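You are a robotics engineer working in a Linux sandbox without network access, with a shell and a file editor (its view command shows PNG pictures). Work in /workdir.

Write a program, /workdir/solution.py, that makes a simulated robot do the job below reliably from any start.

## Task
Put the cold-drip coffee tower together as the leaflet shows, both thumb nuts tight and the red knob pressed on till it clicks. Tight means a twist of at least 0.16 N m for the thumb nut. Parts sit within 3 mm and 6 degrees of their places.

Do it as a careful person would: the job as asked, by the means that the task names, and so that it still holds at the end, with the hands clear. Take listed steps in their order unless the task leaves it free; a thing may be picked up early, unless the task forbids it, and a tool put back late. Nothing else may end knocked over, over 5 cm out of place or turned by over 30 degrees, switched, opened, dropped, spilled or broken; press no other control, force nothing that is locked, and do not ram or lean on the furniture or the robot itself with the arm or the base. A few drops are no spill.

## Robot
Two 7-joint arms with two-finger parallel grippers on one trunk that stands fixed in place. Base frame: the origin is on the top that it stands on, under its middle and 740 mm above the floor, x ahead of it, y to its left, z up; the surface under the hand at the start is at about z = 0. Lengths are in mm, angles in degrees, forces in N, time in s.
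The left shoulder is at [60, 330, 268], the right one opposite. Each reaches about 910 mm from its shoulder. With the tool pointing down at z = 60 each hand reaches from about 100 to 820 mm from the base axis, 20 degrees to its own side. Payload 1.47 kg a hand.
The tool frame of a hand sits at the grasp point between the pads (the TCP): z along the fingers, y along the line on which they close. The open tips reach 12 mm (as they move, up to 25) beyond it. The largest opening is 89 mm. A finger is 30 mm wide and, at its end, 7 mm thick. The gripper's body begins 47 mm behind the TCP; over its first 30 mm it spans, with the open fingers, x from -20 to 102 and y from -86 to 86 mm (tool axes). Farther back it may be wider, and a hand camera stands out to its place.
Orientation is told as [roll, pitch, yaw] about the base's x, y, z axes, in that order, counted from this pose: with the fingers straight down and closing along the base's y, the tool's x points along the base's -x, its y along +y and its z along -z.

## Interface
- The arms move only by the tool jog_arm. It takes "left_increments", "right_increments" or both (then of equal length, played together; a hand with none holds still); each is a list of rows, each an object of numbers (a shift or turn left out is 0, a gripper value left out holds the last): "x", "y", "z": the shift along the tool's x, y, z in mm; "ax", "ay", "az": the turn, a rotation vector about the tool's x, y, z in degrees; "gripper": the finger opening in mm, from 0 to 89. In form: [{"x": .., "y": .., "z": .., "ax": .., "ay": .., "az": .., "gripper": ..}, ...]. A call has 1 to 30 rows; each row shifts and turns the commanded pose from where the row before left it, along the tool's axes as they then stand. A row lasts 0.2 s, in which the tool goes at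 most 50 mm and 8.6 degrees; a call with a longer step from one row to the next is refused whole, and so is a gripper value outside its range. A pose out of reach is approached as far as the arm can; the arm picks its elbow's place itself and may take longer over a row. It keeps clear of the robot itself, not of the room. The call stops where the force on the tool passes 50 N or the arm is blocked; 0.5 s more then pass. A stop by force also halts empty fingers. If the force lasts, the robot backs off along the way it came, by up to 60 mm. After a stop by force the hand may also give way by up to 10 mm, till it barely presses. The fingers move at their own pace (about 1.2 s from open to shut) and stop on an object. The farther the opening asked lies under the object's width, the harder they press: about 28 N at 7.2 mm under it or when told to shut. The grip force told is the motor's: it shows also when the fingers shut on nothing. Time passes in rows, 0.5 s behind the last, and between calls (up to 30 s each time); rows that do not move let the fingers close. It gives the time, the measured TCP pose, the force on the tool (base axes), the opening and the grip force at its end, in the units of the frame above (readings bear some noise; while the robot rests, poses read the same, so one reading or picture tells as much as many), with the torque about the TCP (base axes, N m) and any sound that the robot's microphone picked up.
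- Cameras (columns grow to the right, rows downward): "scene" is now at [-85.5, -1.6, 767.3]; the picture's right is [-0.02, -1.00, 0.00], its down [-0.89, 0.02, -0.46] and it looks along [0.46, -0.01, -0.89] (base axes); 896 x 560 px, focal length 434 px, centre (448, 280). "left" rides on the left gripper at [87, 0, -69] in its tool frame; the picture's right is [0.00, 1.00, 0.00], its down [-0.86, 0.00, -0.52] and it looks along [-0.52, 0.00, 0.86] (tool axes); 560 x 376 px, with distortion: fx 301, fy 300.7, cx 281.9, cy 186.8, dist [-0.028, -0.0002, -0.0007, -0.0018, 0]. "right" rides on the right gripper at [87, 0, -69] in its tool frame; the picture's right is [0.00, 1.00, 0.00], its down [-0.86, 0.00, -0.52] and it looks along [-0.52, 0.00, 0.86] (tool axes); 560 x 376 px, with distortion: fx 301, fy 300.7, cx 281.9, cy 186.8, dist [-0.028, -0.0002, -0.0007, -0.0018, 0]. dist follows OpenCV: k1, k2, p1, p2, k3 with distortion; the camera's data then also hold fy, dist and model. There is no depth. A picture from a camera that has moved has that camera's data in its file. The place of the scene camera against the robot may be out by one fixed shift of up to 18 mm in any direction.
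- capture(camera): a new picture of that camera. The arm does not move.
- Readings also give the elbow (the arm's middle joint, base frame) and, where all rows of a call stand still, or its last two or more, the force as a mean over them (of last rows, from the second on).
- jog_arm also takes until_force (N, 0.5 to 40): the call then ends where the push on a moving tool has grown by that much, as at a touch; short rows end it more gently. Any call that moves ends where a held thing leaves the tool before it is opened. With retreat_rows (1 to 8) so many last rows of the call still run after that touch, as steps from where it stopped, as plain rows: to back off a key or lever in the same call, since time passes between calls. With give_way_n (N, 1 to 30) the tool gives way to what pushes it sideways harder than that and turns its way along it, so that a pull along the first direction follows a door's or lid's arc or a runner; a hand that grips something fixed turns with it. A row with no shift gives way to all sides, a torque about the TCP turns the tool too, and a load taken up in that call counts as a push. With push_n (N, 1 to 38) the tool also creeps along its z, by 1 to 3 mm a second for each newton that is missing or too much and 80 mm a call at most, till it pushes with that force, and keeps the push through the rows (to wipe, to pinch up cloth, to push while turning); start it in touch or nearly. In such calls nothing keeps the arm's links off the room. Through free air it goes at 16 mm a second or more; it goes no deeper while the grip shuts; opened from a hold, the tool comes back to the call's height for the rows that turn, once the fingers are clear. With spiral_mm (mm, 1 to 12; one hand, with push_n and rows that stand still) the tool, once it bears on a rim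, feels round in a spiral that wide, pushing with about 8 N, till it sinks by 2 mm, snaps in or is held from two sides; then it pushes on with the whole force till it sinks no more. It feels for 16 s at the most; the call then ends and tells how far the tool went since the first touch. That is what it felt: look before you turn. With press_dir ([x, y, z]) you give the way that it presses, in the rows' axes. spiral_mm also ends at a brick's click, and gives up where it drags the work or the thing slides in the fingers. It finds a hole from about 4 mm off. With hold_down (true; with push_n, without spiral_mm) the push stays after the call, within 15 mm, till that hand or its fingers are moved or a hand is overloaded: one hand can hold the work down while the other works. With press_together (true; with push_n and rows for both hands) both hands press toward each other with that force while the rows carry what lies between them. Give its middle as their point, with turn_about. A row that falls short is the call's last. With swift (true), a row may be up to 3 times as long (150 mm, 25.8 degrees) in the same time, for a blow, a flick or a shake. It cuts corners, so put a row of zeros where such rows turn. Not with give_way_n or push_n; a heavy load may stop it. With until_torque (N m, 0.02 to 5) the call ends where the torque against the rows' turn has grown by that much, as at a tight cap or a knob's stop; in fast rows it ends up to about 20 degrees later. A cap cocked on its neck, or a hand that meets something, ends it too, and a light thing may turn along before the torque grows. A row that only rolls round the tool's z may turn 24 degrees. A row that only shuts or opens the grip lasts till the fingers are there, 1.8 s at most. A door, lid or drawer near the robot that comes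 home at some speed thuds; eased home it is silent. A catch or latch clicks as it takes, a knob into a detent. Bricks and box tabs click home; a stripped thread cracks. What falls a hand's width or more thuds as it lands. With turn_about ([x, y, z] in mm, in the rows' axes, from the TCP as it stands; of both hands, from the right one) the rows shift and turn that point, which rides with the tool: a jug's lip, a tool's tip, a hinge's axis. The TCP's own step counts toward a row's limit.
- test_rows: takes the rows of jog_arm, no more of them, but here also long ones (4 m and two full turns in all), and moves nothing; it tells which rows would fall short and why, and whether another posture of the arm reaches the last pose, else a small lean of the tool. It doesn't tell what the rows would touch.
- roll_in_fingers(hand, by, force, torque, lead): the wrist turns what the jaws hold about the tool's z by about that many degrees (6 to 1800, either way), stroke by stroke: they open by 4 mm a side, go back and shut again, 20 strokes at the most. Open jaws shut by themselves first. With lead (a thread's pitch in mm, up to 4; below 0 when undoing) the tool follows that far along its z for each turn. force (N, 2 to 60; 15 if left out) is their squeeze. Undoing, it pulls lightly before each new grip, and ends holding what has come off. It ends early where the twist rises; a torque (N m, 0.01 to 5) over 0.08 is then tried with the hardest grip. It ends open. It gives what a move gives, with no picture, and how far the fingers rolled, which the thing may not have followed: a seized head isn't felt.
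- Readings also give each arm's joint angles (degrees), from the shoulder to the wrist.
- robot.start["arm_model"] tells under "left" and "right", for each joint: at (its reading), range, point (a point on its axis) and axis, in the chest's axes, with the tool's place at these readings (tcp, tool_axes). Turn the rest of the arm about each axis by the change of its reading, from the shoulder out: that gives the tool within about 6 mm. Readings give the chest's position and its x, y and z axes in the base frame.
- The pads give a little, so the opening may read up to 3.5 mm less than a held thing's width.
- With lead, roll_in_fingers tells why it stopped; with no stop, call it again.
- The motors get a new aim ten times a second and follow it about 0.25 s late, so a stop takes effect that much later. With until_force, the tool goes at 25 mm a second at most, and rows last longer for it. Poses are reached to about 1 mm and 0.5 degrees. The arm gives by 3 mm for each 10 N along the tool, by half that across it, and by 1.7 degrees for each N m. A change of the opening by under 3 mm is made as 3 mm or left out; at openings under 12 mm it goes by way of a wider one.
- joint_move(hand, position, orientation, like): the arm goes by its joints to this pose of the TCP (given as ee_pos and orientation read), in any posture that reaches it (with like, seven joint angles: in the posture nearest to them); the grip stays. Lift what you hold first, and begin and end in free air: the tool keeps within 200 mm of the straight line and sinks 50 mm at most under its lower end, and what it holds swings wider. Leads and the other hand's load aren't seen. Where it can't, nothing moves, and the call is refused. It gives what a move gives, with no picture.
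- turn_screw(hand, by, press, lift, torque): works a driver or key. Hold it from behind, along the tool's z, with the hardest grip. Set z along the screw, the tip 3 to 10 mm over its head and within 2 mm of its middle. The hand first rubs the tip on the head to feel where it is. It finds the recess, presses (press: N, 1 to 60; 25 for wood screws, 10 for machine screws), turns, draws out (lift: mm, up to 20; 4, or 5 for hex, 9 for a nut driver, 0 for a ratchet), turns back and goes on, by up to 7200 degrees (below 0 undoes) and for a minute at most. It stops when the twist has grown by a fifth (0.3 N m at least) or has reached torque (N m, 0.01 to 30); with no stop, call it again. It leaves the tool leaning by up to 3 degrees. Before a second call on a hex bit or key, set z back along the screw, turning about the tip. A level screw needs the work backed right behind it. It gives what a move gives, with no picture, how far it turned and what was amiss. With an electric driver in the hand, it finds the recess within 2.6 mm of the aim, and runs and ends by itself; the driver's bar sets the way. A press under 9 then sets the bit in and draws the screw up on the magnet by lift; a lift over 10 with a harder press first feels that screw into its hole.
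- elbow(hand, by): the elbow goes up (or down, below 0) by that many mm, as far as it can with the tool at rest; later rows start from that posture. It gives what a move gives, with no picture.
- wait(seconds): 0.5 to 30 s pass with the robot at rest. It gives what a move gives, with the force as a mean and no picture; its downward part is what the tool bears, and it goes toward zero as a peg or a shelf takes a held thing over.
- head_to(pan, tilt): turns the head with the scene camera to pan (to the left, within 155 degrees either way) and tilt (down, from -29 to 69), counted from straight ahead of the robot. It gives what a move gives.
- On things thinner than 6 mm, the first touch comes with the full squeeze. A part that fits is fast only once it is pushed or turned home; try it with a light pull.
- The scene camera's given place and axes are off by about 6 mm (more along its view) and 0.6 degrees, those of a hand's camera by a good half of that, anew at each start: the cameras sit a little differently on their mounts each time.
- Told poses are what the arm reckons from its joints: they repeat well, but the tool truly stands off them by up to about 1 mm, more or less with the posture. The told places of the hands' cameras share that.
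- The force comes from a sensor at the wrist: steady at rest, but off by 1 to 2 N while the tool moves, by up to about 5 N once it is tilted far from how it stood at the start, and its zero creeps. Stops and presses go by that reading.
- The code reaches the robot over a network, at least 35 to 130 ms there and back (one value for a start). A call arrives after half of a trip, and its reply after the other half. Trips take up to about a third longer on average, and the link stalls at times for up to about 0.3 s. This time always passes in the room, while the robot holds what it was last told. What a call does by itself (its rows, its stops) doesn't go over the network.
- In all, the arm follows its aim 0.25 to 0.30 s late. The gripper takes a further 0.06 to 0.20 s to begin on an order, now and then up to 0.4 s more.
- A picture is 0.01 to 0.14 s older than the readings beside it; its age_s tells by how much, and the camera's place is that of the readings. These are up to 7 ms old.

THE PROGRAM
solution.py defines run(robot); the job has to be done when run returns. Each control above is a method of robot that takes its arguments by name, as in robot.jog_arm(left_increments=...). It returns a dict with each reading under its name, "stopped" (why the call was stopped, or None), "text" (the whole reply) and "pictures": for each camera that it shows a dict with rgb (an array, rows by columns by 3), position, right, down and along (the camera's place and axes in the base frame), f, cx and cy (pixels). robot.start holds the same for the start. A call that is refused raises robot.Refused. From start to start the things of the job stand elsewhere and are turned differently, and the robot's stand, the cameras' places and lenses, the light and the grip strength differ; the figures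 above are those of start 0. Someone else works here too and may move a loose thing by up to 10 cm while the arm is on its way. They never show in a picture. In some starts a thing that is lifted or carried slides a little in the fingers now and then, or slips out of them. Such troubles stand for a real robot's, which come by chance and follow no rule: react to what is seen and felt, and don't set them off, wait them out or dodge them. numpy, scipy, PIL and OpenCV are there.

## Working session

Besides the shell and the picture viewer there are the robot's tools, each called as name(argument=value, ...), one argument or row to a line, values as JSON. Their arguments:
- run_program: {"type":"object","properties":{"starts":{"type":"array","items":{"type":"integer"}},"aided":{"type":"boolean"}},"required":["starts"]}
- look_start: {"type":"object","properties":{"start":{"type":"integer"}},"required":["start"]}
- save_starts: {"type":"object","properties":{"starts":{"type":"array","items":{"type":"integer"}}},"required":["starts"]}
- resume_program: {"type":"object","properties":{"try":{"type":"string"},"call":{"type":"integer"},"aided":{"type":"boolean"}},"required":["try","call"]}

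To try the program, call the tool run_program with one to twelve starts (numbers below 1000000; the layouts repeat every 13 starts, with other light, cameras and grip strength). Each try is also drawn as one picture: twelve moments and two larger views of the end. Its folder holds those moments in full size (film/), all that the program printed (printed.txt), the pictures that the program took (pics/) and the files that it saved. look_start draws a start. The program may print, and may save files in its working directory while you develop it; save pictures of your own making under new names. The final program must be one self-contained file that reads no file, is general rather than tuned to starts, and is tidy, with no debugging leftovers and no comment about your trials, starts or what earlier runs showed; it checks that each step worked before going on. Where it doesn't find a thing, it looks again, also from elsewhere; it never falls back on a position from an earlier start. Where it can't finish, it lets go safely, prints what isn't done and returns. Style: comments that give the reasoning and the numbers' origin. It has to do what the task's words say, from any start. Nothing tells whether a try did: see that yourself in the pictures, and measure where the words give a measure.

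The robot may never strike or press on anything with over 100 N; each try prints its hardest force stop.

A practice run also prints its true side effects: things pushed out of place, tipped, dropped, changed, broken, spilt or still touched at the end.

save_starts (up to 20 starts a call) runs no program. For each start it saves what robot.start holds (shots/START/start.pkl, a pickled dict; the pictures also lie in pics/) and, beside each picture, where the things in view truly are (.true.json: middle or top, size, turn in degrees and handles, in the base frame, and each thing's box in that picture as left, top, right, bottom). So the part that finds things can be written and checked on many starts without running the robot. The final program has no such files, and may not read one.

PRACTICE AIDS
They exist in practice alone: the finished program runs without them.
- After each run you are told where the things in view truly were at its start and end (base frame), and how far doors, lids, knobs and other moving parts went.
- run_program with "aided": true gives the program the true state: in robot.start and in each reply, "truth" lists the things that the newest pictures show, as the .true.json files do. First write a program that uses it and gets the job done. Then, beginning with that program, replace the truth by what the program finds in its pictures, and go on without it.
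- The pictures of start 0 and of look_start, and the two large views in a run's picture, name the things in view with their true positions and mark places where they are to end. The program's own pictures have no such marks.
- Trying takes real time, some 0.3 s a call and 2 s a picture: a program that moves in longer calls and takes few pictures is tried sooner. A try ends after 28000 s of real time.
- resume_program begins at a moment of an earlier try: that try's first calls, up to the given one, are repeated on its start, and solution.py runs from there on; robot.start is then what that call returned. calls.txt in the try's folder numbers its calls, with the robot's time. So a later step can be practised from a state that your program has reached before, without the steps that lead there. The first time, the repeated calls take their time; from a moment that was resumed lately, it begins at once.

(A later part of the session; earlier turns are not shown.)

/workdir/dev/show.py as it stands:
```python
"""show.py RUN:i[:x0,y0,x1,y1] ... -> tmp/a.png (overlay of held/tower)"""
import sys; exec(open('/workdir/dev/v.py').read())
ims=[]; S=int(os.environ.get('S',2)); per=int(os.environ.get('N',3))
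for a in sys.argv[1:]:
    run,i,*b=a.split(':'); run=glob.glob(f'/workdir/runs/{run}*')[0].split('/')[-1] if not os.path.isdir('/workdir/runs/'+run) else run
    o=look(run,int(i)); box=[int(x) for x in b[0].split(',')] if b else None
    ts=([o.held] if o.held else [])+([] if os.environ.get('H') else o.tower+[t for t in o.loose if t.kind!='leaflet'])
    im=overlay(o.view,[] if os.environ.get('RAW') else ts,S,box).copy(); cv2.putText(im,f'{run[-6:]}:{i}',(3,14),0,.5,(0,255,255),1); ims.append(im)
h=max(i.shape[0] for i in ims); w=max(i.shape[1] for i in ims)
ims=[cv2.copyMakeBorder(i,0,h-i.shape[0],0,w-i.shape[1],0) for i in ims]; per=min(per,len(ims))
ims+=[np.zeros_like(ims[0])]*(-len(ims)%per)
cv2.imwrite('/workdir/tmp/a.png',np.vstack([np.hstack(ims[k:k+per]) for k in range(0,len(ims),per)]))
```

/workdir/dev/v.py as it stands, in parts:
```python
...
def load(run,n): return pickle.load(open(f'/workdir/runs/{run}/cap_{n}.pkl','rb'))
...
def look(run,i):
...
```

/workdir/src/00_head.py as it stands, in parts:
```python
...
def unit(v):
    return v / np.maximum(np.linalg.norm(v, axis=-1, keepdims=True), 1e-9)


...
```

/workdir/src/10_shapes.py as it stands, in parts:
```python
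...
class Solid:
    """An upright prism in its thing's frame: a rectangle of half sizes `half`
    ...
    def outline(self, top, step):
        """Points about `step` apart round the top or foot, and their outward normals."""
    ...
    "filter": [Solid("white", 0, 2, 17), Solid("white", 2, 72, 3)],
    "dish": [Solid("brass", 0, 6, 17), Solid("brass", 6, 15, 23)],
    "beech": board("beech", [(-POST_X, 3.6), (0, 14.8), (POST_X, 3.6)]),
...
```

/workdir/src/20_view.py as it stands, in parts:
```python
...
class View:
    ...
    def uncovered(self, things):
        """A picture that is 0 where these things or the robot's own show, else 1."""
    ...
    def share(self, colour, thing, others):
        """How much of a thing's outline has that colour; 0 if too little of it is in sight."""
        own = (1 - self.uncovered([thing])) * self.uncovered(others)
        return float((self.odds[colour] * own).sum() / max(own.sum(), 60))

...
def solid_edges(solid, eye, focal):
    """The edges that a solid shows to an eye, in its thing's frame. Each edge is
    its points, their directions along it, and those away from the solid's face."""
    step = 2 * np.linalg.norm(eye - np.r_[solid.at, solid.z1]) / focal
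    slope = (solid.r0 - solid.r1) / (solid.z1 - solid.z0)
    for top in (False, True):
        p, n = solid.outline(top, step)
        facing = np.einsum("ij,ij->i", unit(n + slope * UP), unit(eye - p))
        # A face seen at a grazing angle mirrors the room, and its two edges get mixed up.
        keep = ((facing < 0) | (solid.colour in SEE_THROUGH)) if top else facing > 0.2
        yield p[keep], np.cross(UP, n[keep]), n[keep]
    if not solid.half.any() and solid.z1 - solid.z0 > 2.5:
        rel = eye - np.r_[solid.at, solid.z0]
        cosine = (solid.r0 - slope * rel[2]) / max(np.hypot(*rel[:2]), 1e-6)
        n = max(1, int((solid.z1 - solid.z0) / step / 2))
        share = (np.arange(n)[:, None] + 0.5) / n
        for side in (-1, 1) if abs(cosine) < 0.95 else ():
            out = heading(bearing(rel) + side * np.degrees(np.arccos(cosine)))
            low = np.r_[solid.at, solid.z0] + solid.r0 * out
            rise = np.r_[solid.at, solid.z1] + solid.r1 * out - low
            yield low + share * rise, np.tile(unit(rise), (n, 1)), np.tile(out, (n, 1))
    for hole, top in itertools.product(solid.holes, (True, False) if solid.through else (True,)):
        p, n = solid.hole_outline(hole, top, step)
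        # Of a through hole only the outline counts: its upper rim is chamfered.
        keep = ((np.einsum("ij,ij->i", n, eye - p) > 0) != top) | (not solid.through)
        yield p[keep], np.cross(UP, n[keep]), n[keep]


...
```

resume_program(
  try="015_start130",
  call=208,
)

```text
start 130: the program ran to its end; ended at 505 s after 51 calls; force stops 0; side effects: tower cup is still touched; picture: runs/016_start130/film.png
truly, at the start (base frame, mm): tower base middle [350.0, 20.0, 109.0], turned -1.0 degrees; glass carafe middle [299.0, 352.0, 31.0], turned 104.0 degrees; drip funnel middle [331.0, -119.0, 9.0], turned -163.0 degrees; walnut shelf middle [419.0, 277.0, 5.0], turned -105.0 degrees; grounds cylinder middle [365.0, 130.0, 29.0], turned -6.0 degrees; stemmed filter middle [88.0, 128.0, 36.0], turned -76.0 degrees; spreader dish middle [197.0, -19.0, 8.0], turned -46.0 degrees; beech shelf middle [294.0, -271.0, 5.0], turned -128.0 degrees; water tank middle [200.0, -283.0, 39.0], turned -125.0 degrees; drip valve middle [416.0, -207.0, 60.0], turned -115.0 degrees; tank lid middle [171.0, -132.0, 8.0], turned 64.0 degrees; thumb nut middle [152.0, 199.0, 9.0], turned 23.0 degrees; thumb nut middle [527.0, -265.0, 9.0], turned -122.0 degrees; valve knob middle [275.0, 144.0, 8.0], turned -122.0 degrees; draining holder middle [433.0, -171.0, 16.0], turned -115.0 degrees; leaflet middle [655.0, 76.0, 133.0], turned -100.0 degrees
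truly, at the end (base frame, mm): tower base middle [350.0, 20.0, 109.0], turned -1.0 degrees; glass carafe middle [351.0, 20.0, 47.0], turned 60.0 degrees; drip funnel middle [351.0, 21.0, 80.0], turned -173.0 degrees; walnut shelf middle [349.0, 21.0, 123.0], turned 179.0 degrees; grounds cylinder middle [349.0, 20.0, 127.0], turned -9.0 degrees; stemmed filter middle [88.0, 128.0, 36.0], turned -76.0 degrees; spreader dish middle [197.0, -19.0, 8.0], turned -46.0 degrees; beech shelf middle [294.0, -271.0, 5.0], turned -128.0 degrees; water tank middle [200.0, -283.0, 39.0], turned -125.0 degrees; drip valve middle [416.0, -207.0, 60.0], turned -115.0 degrees; tank lid middle [171.0, -132.0, 8.0], turned 64.0 degrees; thumb nut middle [152.0, 199.0, 9.0], turned 23.0 degrees; thumb nut middle [527.0, -265.0, 9.0], turned -122.0 degrees; valve knob middle [275.0, 144.0, 8.0], turned -122.0 degrees; draining holder middle [433.0, -171.0, 16.0], turned -115.0 degrees; leaflet middle [655.0, 76.0, 133.0], turned -100.0 degrees
```

```bash
cd /workdir; cut -c1-400 runs/016_start130/log.txt | grep -v '^at' | sed 's/ o=\[[^]]*\]//'
```

```text
--- (1.0, 0) {'spiral_mm': 2, 'push_n': 8}
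touch t=356.0 p=[351.3, 19.6, 192.2] f=[0.0, 0.1, -0.2] tq=[-0.01, 0.08, 0.01] w=41.1 ["stopped in row 9 (left hand): the force on the tool changed by as much as was asked; the commanded pose now lies on the row's line, as far along as the tool got"]
feel t=360.0 p=[350.0, 20.1, 163.8] f=[0.6, 0.1, 0.4] tq=[0.0, 0.07, 0.01] w=41.1 ['the left tool went since the first touch: [-1.1, 0.9, -28.1]', 'stopped in row 1 (left hand): it sank and bears again, or is held from two sides; the commanded pose is now the measured one']
sync t=361.5 p=[350.0, 19.9, 163.8] f=[0.3, -0.1, 0.0] tq=[0.0, 0.05, 0.0] w=41.1 ["stopped in row 4 (left hand): the force on the tool changed by as much as was asked; the commanded pose now lies on the row's line, as far along as the tool got"]
--- (1.0, 0) {'give_way_n': 1, 'push_n': 10}
touch t=365.8 p=[350.8, 19.0, 191.6] f=[-0.3, -0.2, 0.2] tq=[0.03, 0.05, 0.01] w=41.1 ["stopped in row 10 (left hand): the force on the tool changed by as much as was asked; the commanded pose now lies on the row's line, as far along as the tool got"]
feel t=370.4 p=[349.7, 20.5, 163.7] f=[0.1, -0.7, 9.0] tq=[-0.03, -0.18, -0.02] w=41.1 []
sync t=371.7 p=[349.5, 20.6, 163.7] f=[-0.2, 0.0, 0.4] tq=[0.04, 0.03, 0.0] w=41.1 ["stopped in row 4 (left hand): the force on the tool changed by as much as was asked; the commanded pose now lies on the row's line, as far along as the tool got"]
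--- (1.0, 0) {'spiral_mm': 3, 'push_n': 6}
touch t=376.0 p=[351.1, 18.6, 192.1] f=[-0.1, -0.1, 0.1] tq=[0.04, 0.06, 0.0] w=41.1 ["stopped in row 9 (left hand): the force on the tool changed by as much as was asked; the commanded pose now lies on the row's line, as far along as the tool got"]
feel t=381.1 p=[350.1, 20.4, 163.7] f=[-0.4, -0.2, 0.7] tq=[0.01, -0.01, 0.0] w=41.1 ['the left tool went since the first touch: [-1.1, 1.9, -28.2]', 'stopped in row 1 (left hand): it sank and bears again, or is held from two sides; the commanded pose is now the measured one']
sync t=382.3 p=[350.2, 20.3, 163.6] f=[-0.2, -0.3, 0.6] tq=[0.03, 0.0, 0.0] w=41.1 ["stopped in row 3 (left hand): the force on the tool changed by as much as was asked; the commanded pose now lies on the row's line, as far along as the tool got"]
--- (1.0, 0) {'give_way_n': 2, 'push_n': 14}
touch t=386.6 p=[351.0, 19.1, 192.1] f=[-0.1, -0.1, -0.6] tq=[0.04, 0.09, 0.01] w=41.1 ["stopped in row 9 (left hand): the force on the tool changed by as much as was asked; the commanded pose now lies on the row's line, as far along as the tool got"]
feel t=391.2 p=[348.6, 21.0, 163.8] f=[-0.7, 0.9, 13.5] tq=[0.12, 0.11, -0.01] w=41.1 []
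sync t=392.7 p=[348.3, 21.0, 163.8] f=[-0.4, 0.0, 0.7] tq=[0.05, 0.03, 0.01] w=41.1 ["stopped in row 5 (left hand): the force on the tool changed by as much as was asked; the commanded pose now lies on the row's line, as far along as the tool got"]
--- (0, 1.8) {'spiral_mm': 2, 'push_n': 8}
touch t=397.1 p=[349.6, 18.5, 191.5] f=[0.3, -0.4, -0.3] tq=[0.09, 0.13, 0.01] w=41.1 ["stopped in row 10 (left hand): the force on the tool changed by as much as was asked; the commanded pose now lies on the row's line, as far along as the tool got"]
feel t=401.5 p=[348.5, 19.6, 163.8] f=[0.2, 0.1, 0.9] tq=[0.08, 0.03, 0.01] w=41.1 ['the left tool went since the first touch: [-1.5, 1.1, -27.7]', 'stopped in row 1 (left hand): it sank and bears again, or is held from two sides; the commanded pose is now the measured one']
sync t=403.0 p=[348.7, 19.3, 163.7] f=[-0.1, -0.4, 0.5] tq=[0.07, 0.03, 0.0] w=41.1 ["stopped in row 5 (left hand): the force on the tool changed by as much as was asked; the commanded pose now lies on the row's line, as far along as the tool got"]
--- (0, 1.8) {'give_way_n': 1, 'push_n': 10}
touch t=407.3 p=[349.5, 18.3, 191.6] f=[0.3, 0.3, -0.6] tq=[0.03, 0.11, 0.01] w=41.1 ["stopped in row 10 (left hand): the force on the tool changed by as much as was asked; the commanded pose now lies on the row's line, as far along as the tool got"]
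feel t=411.9 p=[348.5, 19.7, 163.7] f=[0.5, -0.2, 9.6] tq=[0.0, -0.05, 0.02] w=41.1 []
sync t=413.4 p=[347.8, 20.4, 163.8] f=[1.5, -1.1, 0.0] tq=[0.04, 0.04, 0.03] w=41.1 ["stopped in row 4 (left hand): the force on the tool changed by as much as was asked; the commanded pose now lies on the row's line, as far along as the tool got"]
--- (0, 1.8) {'spiral_mm': 3, 'push_n': 6}
touch t=417.9 p=[349.0, 18.9, 190.4] f=[0.7, 0.0, 0.2] tq=[0.06, 0.07, 0.02] w=41.1 ["stopped in row 11 (left hand): the force on the tool changed by as much as was asked; the commanded pose now lies on the row's line, as far along as the tool got"]
feel t=422.4 p=[348.3, 19.6, 163.7] f=[0.3, 0.2, 0.2] tq=[0.0, 0.01, 0.0] w=41.1 ['the left tool went since the first touch: [-0.5, 0.9, -26.5]', 'stopped in row 1 (left hand): it sank and bears again, or is held from two sides; the commanded pose is now the measured one']
sync t=423.9 p=[348.6, 19.1, 163.7] f=[0.1, -0.2, 0.4] tq=[0.02, 0.03, -0.01] w=41.1 ["stopped in row 5 (left hand): the force on the tool changed by as much as was asked; the commanded pose now lies on the row's line, as far along as the tool got"]
--- (0, 1.8) {'give_way_n': 2, 'push_n': 14}
touch t=428.3 p=[349.4, 18.9, 190.2] f=[-0.2, 0.2, 0.0] tq=[0.04, 0.01, 0.0] w=41.1 ["stopped in row 10 (left hand): the force on the tool changed by as much as was asked; the commanded pose now lies on the row's line, as far along as the tool got"]
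feel t=432.9 p=[347.9, 20.5, 163.6] f=[-0.5, -1.2, 12.8] tq=[0.08, 0.08, 0.07] w=41.1 []
sync t=434.2 p=[347.9, 20.6, 163.6] f=[0.0, 0.2, 0.8] tq=[0.04, 0.01, 0.01] w=41.1 ["stopped in row 4 (left hand): the force on the tool changed by as much as was asked; the commanded pose now lies on the row's line, as far along as the tool got"]
--- (-2.8, 0.5) {'spiral_mm': 2, 'push_n': 8}
touch t=439.1 p=[348.4, 21.0, 185.5] f=[0.2, -0.4, -0.8] tq=[0.06, 0.04, 0.01] w=41.1 []
feel t=457.8 p=[350.4, 20.4, 162.7] f=[0.9, 1.3, 5.9] tq=[0.05, 0.21, 0.03] w=41.1 ['the left tool went since the first touch: [1.7, -0.5, -0.8]']
sync t=459.0 p=[349.9, 19.9, 162.7] f=[-0.2, 0.1, 1.0] tq=[0.05, 0.04, -0.01] w=41.1 ["stopped in row 4 (left hand): the force on the tool changed by as much as was asked; the commanded pose now lies on the row's line, as far along as the tool got"]
--- (-2.8, 0.5) {'give_way_n': 1, 'push_n': 10}
touch t=463.9 p=[348.2, 21.1, 185.7] f=[0.6, -0.9, -0.9] tq=[-0.04, 0.02, 0.0] w=41.1 []
feel t=468.5 p=[348.4, 21.6, 162.7] f=[1.0, -0.6, 9.2] tq=[0.05, -0.03, -0.04] w=41.1 []
sync t=469.9 p=[348.2, 21.8, 162.8] f=[3.3, -3.3, -1.6] tq=[-0.06, -0.07, -0.02] w=41.1 ["stopped in row 4 (left hand): the force on the tool changed by as much as was asked; the commanded pose now lies on the row's line, as far along as the tool got"]
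--- (-2.8, 0.5) {'spiral_mm': 3, 'push_n': 6}
touch t=474.7 p=[347.7, 21.9, 185.7] f=[0.4, -0.4, -0.9] tq=[0.01, -0.03, 0.01] w=41.1 []
feel t=491.6 p=[348.9, 22.1, 162.7] f=[1.3, -1.7, 0.1] tq=[0.01, -0.02, -0.02] w=41.1 ['the left tool went since the first touch: [0.9, 0.6, -0.7]', 'stopped in row 1 (left hand): it sank and bears again, or is held from two sides; the commanded pose is now the measured one']
sync t=493.1 p=[348.8, 22.0, 162.7] f=[-0.4, -0.3, 1.0] tq=[0.04, -0.02, -0.02] w=41.1 ["stopped in row 5 (left hand): the force on the tool changed by as much as was asked; the commanded pose now lies on the row's line, as far along as the tool got"]
--- (-2.8, 0.5) {'give_way_n': 2, 'push_n': 14}
touch t=498.7 p=[348.6, 21.9, 186.9] f=[0.5, -0.2, -0.7] tq=[0.04, 0.08, 0.0] w=41.1 []
feel t=503.3 p=[349.0, 20.7, 162.4] f=[0.4, 1.6, 14.0] tq=[0.05, -0.13, 0.04] w=41.1 []
sync t=504.8 p=[348.7, 20.6, 162.4] f=[-0.4, -0.3, 0.3] tq=[0.04, 0.03, 0.0] w=41.1 ["stopped in row 4 (left hand): the force on the tool changed by as much as was asked; the commanded pose now lies on the row's line, as far along as the tool got"]
```

```bash
cd /workdir; grep -E '^(feel|---)' runs/016_start130/log.txt | sed -E 's/.*(o=\[[^]]*\]).*/\1/' | paste - - ; grep -c . runs/015_start13*/wire.txt; grep -h -o 'heard: [a-z ,]*' runs/*/wire.txt | sort | uniq -c; grep -n 'heard' runs/012_start133/wire.txt | cut -c1-60
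```

```text
--- (1.0, 0) {'spiral_mm': 2, 'push_n': 8}	o=[-0.1, -0.3, 135.2]
--- (1.0, 0) {'give_way_n': 1, 'push_n': 10}	o=[0.0, -0.2, 135.1]
--- (1.0, 0) {'spiral_mm': 3, 'push_n': 6}	o=[0.0, -0.3, 135.1]
--- (1.0, 0) {'give_way_n': 2, 'push_n': 14}	o=[0.0, -0.2, 135.1]
--- (0, 1.8) {'spiral_mm': 2, 'push_n': 8}	o=[-0.1, -0.2, 135.1]
--- (0, 1.8) {'give_way_n': 1, 'push_n': 10}	o=[-0.2, -0.3, 135.2]
--- (0, 1.8) {'spiral_mm': 3, 'push_n': 6}	o=[0.0, -1.0, 134.7]
--- (0, 1.8) {'give_way_n': 2, 'push_n': 14}	o=[0.1, -0.6, 134.7]
--- (-2.8, 0.5) {'spiral_mm': 2, 'push_n': 8}	o=[-0.1, -0.4, 133.8]
--- (-2.8, 0.5) {'give_way_n': 1, 'push_n': 10}	o=[0.2, -0.2, 134.7]
--- (-2.8, 0.5) {'spiral_mm': 3, 'push_n': 6}	o=[0.5, -0.2, 137.2]
--- (-2.8, 0.5) {'give_way_n': 2, 'push_n': 14}	o=[0.3, -0.1, 137.3]
runs/015_start130/wire.txt:1003
runs/015_start131/wire.txt:480
runs/015_start135/wire.txt:991
runs/015_start139/wire.txt:1005
      2 heard: snap
      1 heard: thud 
```

```bash
cd /workdir; grep -v -E 'found|refined' runs/015_start135/log.txt | sed -n '1,14p' | cut -c1-160; grep -E 'carafe' runs/015_start135/log.txt | head; python3 - <<'E'
exec(open('/workdir/dev/v.py').read())
for run,kind,rng in (('015_start135','glass carafe',range(0,33)),('015_start139','draining holder',range(0,136,1))):
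    last=None
    for i in rng:
        d=pickle.load(open(f'runs/{run}/look_{i:03d}.pkl','rb'))
        for t in d['truth'] or []:
            if t['name']==kind and (t['centre'],t['yaw'])!=last:
                last=(t['centre'],t['yaw']); print(run,i,d['state']['t'],t)
E
```

```text
49 #9 calibrated left [-1.76 -2.04  1.39 -0.1  -0.02  0.47  0.12] 0.83 [339.27 188.82   0.02] 91.50
80 #15 calibrated right [-2.16  2.71 -3.25  0.21 -0.48  0.44 -0.03] 0.86 [339.64 188.52  -0.04] 91.54
80 #16 scene 0.90 [ 1.61 -2.37  0.16  0.59  0.41  0.43 -0.  ]
109 #22 valve [4.680772960186005, 9.824296772480011]
109 #22 plan carafe left [-30.   0.  50.  65.] 8.57 True
138 #24 hover 0.55 [137.31 420.45   0.12] 0.00
151 #24 TROUBLE the fingers didn't close on the carafe
177 #30 plan carafe left [-30.   0.  90.  65.] 8.62 True
195 #32 hover 0.56 [ 50.15 468.1   -0.03] 0.00
204 #33 held 0.39 [24.38  0.44 70.73] 44.40
207 #33 place [-30.   0.   0.  57.] 3.93
218 #34 in hand 0.44 [-0.11  0.14  0.2 ] [-0.17 -0.    0.1 ]
218 #34 tower 0.85 [339.58 188.71   0.  ] 91.56
231 #35 in hand 0.51 [-0.03  0.   -0.2 ] [-0.08 -0.24  0.04]
109 #22 found carafe 0.31 [140. 420.   0.] 0.00
109 #22 refined carafe 0.65 [137.68 423.45   0.07] 0.00
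109 #22 plan carafe left [-30.   0.  50.  65.] 8.57 True
151 #24 TROUBLE the fingers didn't close on the carafe
177 #30 found carafe 0.32 [ 55. 470.   0.] 0.00
177 #30 refined carafe 0.41 [ 49.18 469.77   0.  ] 0.00
177 #30 plan carafe left [-30.   0.  90.  65.] 8.62 True
015_start135 2 14.2 {'name': 'glass carafe', 'centre': [138.0, 422.0, 31.0], 'size': [58.0, 58.0, 62.0], 'yaw': -141.0, 'tilt': 0, 'foot_top_z': [0.0, 62.0]}
015_start135 25 155.4 {'name': 'glass carafe', 'centre': [50.0, 470.0, 31.0], 'size': [58.0, 58.0, 62.0], 'yaw': -140.0, 'tilt': 0, 'foot_top_z': [0.0, 62.0]}
015_start139 4 32.6 {'name': 'draining holder', 'centre': [427.0, -195.0, 16.0], 'size': [124.0, 60.0, 32.0], 'yaw': -81.0, 'tilt': 0, 'foot_top_z': [0.0, 32.0]}
```

```bash
cd /workdir; python3 - <<'E'
exec(open('/workdir/dev/v.py').read())
for i in (74,75):
    o=look('015_start139',i); h=[t for t in o.loose if t.kind=='holder'][0]
    others=[t for t in o.loose+o.tower if t is not h]
    own=(1-o.view.uncovered([h]))*o.view.uncovered(others)
    print(i,o.side,h.p,h.yaw,own.sum(),o.view.share('table',h,others))
E
grep -E 'holder|valve' runs/015_start139/log.txt | head -20; S=1 N=2 python3 dev/show.py 015_start139:74 015_start139:75
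```

```text
74 left [ 427.37 -192.98   -0.13] -81.28064923543704 95.0 0.8724212646484375
75 scene [ 427.37 -192.98   -0.13] -81.28064923543704 1320.0 0.06803581118583679
121 #23 found holder 0.54 [ 427.5 -195.     0. ] 98.00
121 #23 valve [4.289946496486664, 9.099214166402817]
121 #23 refined holder 0.64 [ 426.6  -191.43    0.04] -81.03
589 #73 refined holder 0.81 [ 427.37 -192.98   -0.13] -81.28
589 #73 refined valve 0.64 [ 433.53 -233.18    5.99] -0.00
600 #75 TROUBLE the holder is no longer where it was
637 #82 refined holder 0.85 [ 427.15 -193.76   -0.2 ] -81.14
637 #82 refined valve 0.64 [ 433.62 -233.49    5.97] -0.00
1410 #118 plan valve right [ 0.  0. 10. 28.] 9.78 True
```

View /workdir/tmp/a.png

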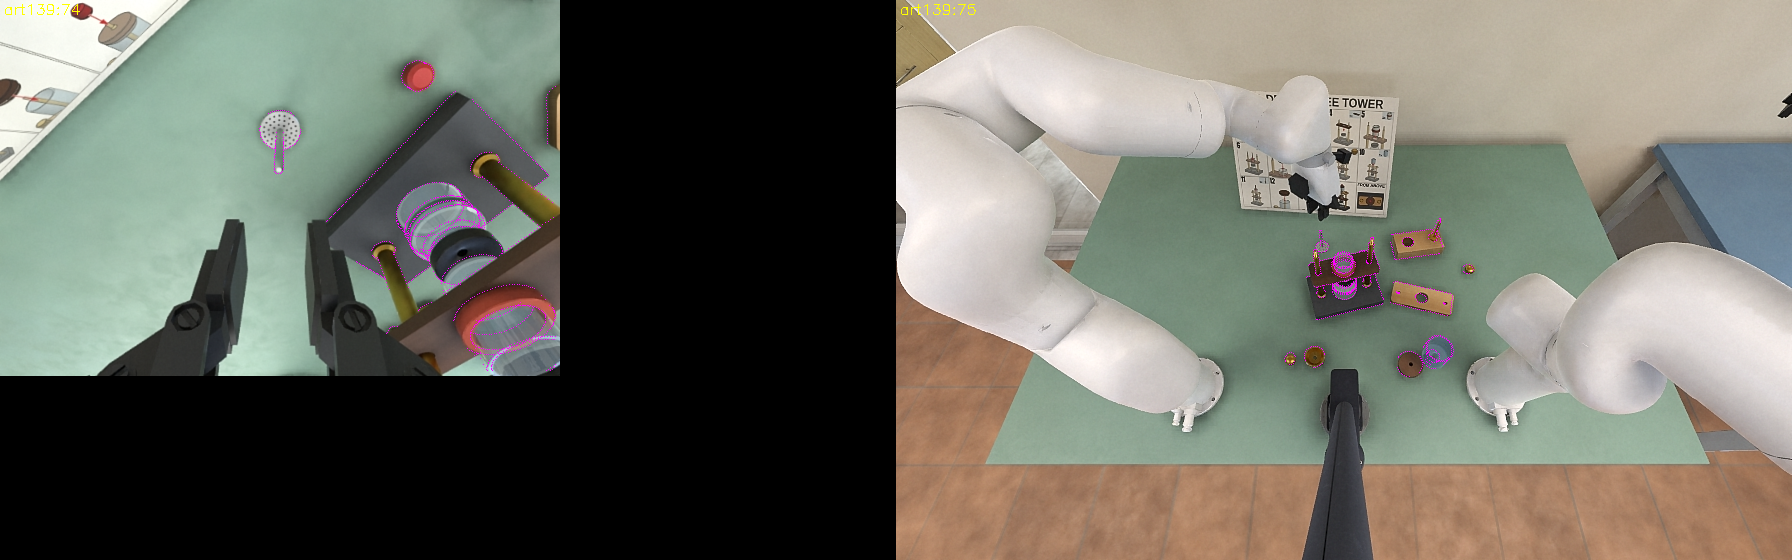

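```bash
cd /workdir; r=015_start130; b=180,130,380,376; H=1 S=2 N=4 python3 dev/show.py $r:27:$b $r:33:$b $r:45:$b $r:64:$b $r:82:$b $r:88:$b $r:94:$b $r:100:$b $r:106:$b $r:105:$b $r:81:$b $r:93:$b; cat dev/t_parts.py
```

```text
exec(open('/workdir/dev/v.py').read())
import copy
kinds=sys.argv[1].split(','); runs=sys.argv[2:]
ims=[]
for kind in kinds:
    S0=SHAPES[kind]; th={}
    for z in sorted({s.z0 for s in S0}|{s.z1 for s in S0})[1:]: th['z%g'%z]=z
    for i,s in enumerate(S0):
        th['r%d'%i]=s.r0
        if s.r1!=s.r0: th['t%d'%i]=s.r1
        if s.half.any(): th['hx'],th['hy']=s.half
        for x,r in s.holes:
            th['h%d_%d'%(i,x!=0)]=r
            if x: th['px']=abs(x)
    def build(t,_=None):
        return [Solid(s.colour,t.get('z%g'%s.z0,0),t['z%g'%s.z1],t['r%d'%i],t.get('t%d'%i),half=(t['hx'],t['hy']) if s.half.any() else (0,0),holes=[(np.sign(x)*t.get('px',0),t['h%d_%d'%(i,x!=0)]) for x,r in s.holes],through=s.through) for i,s in enumerate(S0)]
    t0=dict(th); data=[]
    for run in runs:
        for i,ev,k,line in events(run):
            if k!=kind or ev not in('hover','held','measure','check'): continue
            l=look(run,i); al=l.tower+l.loose
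            if ev in('hover','held'): t=min([t for t in l.loose if t.kind==kind],key=lambda t:length(t.p-l.pose[0])); t.p[2]=6 if kind=='valve' else round(t.p[2]/10)*10; sz=.25
            elif ev=='measure': t=l.held; sz=.5
            else: t=l.tower[-1]; sz=1
            data.append((l,t,[x for x in al if x is not t],sz,ev))
    for it in range(4):
        H=np.eye(len(th))/1.5**2; g=-H@np.array([th[k]-t0[k] for k in th]); qs=[]
        for l,t,oth,sz,ev in data:
            u=Thing(kind,t.p,R=t.R,solids=build(th))
            q=fit([(u,[3,3,sz,.2,.2,0 if u.is_round else 1])],[l.view],oth,reaches=(7,5,3,2.5) if it==0 else (4,2.5)); qs.append(q[0])
            t.p[:2]=u.p[:2]; l.u=u
            if q[0]>.2: a,c=schur(shape_rows({kind:build},th),cut=[3,2,1.5,1.5][it]); H+=a; g+=c
        d=np.linalg.solve(H,g)
        for k,x in zip(th,d): th[k]+=x
    sd=np.sqrt(np.diag(np.linalg.inv(H)))
    print(kind,len(data),'q %.2f min %.2f'%(np.mean(qs),min(qs)),' '.join('%s=%.2f(%.1f)'%(k,th[k],s) for k,s in zip(th,sd)))
    for l,t,oth,sz,ev in [d for d in data if d[4]=='held'][:1]+[d for d in data if d[4]=='measure'][1:2]:
        c=l.view.project(l.u.p+UP*l.u.height/2).round().astype(int); x0=np.clip(c[0]-80,0,400); y0=np.clip(c[1]-95,0,376-170)
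        l.view.near+=oth; ims.append(overlay(l.view,[l.u],2,(x0,y0,x0+160,y0+170) if l.u.is_round else (150,0,420,376)))
if len(ims)%2: ims.append(ims[0]*0)
cv2.imwrite('/workdir/tmp/%s.png'%kinds[0],np.vstack([np.hstack(ims[0::2]),np.hstack(ims[1::2])]) if ims[0].shape[0]<400 else np.hstack(ims[:3]))
```

View /workdir/tmp/a.png

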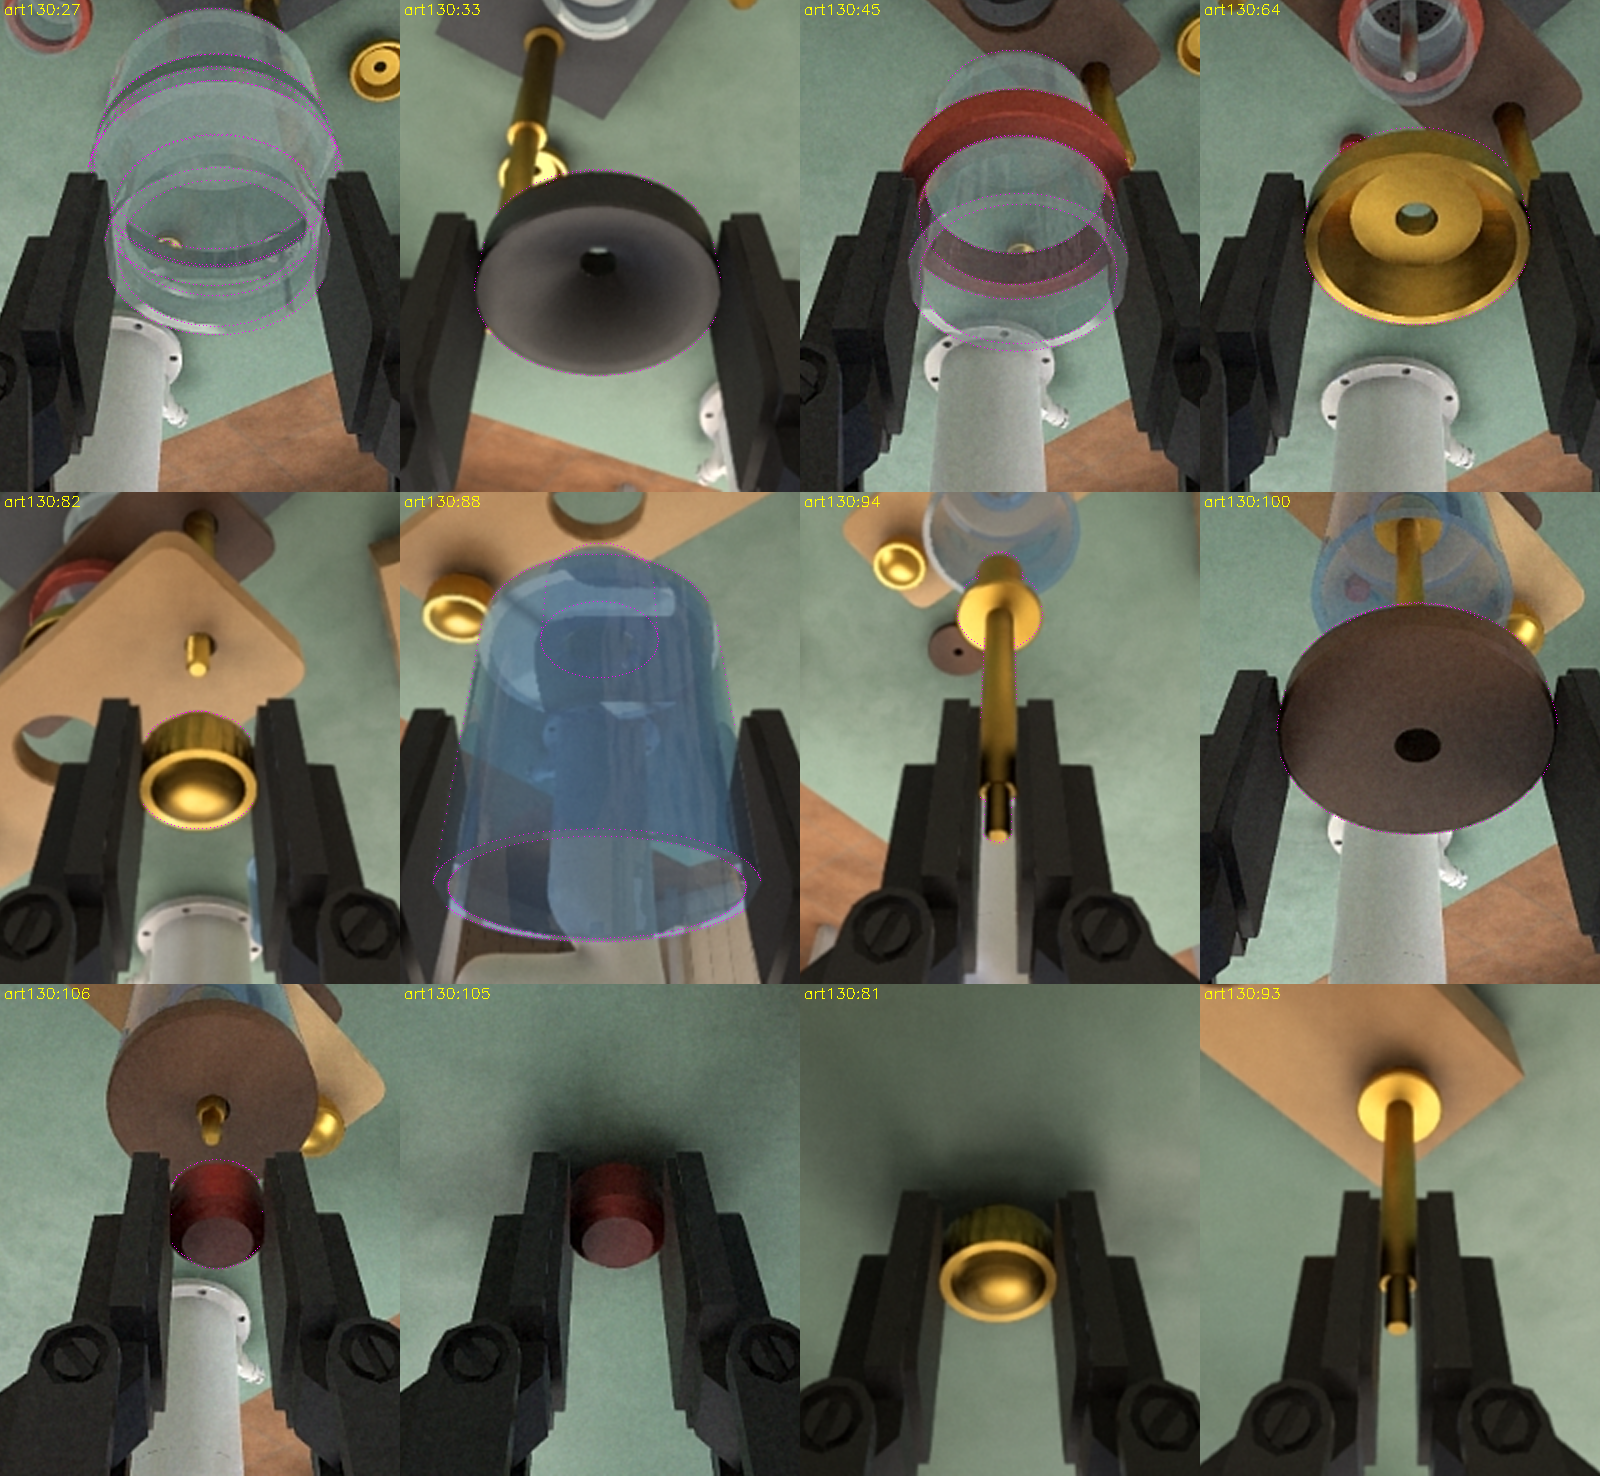

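```bash
cd /workdir; python3 - <<'E'
import re
p='src/20_view.py'; s=open(p).read()
s=s.replace('''    for top in (False, True):
        p, n = solid.outline(top, step)
        facing = np.einsum("ij,ij->i", unit(n + slope * UP), unit(eye - p))
        # A face seen at a grazing angle mirrors the room, and its two edges get mixed up.
        keep = ((facing < 0) | (solid.colour in SEE_THROUGH)) if top else facing > 0.2
''','''    in_sight = (eye[2] < solid.z0, eye[2] > solid.z1)  # the faces at its foot and top
    for top in (False, True):
        p, n = solid.outline(top, step)
        facing = np.einsum("ij,ij->i", unit(n + slope * UP), unit(eye - p))
        # Glass and brass show the whole rim of such a face. A wall seen at a grazing
        # angle mirrors the room, and its two edges get mixed up.
        keep = ((facing < 0) | (solid.colour in SEE_THROUGH + ("brass",))) if in_sight[top] else facing > 0.2
''')
s=s.replace('''keep = ((np.einsum("ij,ij->i", n, eye - p) > 0) != top) | (not solid.through)''','''keep = ((np.einsum("ij,ij->i", n, eye - p) > 0) != in_sight[top]) | (not solid.through)''')
open(p,'w').write(s)
p='src/10_shapes.py'; s=open(p).read()
s=s.replace('''"dish": [Solid("brass", 0, 6, 17), Solid("brass", 6, 15, 23)],''','''"dish": [Solid("brass", 0, 6, 17, holes=[(0, 4)]), Solid("brass", 6, 15, 23, holes=[(0, 20.5)])],''')
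open(p,'w').write(s)
p='dev/t_parts.py'; s=open(p).read()
s=s.replace("ev not in('hover','held','measure','check')","ev not in('hover','held','in','check')").replace("l=look(run,i); al","i-=(ev=='hover'); ev='measure' if ev=='in' else ev\n            l=look(run,i); al")
s=s.replace("elif ev=='measure': t=l.held; sz=.5","elif ev=='measure': t=l.held; sz=.5")
open(p,'w').write(s)
E
R="015_start130 015_start135 015_start139"; (python3 dev/t_parts.py dish,nut,knob $R 015_start131 012_start130 012_start136 & python3 dev/t_parts.py tank,valve,lid $R; wait)
```

```text
tank 15 q 0.53 min 0.29 z20=19.23(0.2) z78=77.96(0.1) r0=13.91(0.2) r1=28.15(0.1) h1_0=25.79(0.1)
valve 15 q 0.74 min 0.59 z8=7.99(0.8) z30=31.59(0.7) z34=32.70(0.7) z98=97.34(0.5) z108=106.82(0.4) r0=3.93(0.4) r1=7.42(0.2) r2=12.47(0.1) r3=3.96(0.1) r4=2.45(0.1)
lid 15 q 0.85 min 0.66 z7=6.18(0.4) z15=14.03(0.3) r0=24.41(0.3) r1=28.16(0.1) h1_0=4.60(1.5)
dish 24 q 0.62 min 0.17 z6=5.99(0.4) z15=14.94(0.4) r0=17.16(0.1) h0_0=4.45(0.0) r1=22.85(0.1) h1_0=20.02(0.1)
nut 30 q 0.70 min 0.26 z5=5.09(0.2) z15=15.14(0.2) z18=17.81(0.3) r0=7.71(0.2) r1=11.56(0.0) r2=8.50(1.5) t2=4.69(0.6)
knob 15 q 0.86 min 0.48 z3=2.85(0.5) z13=13.41(0.4) z16=16.42(0.5) r0=7.16(0.7) t0=9.80(0.1) r1=9.83(0.1) r2=9.91(0.1) t2=6.89(0.4)
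```

```bash
cd /workdir; python3 - <<'E'
import cv2,numpy as np
a=cv2.imread('tmp/dish.png'); b=cv2.imread('tmp/tank.png'); cv2.imwrite('tmp/a.png',np.hstack([a,b]))
E
```

```text
(no output)
```

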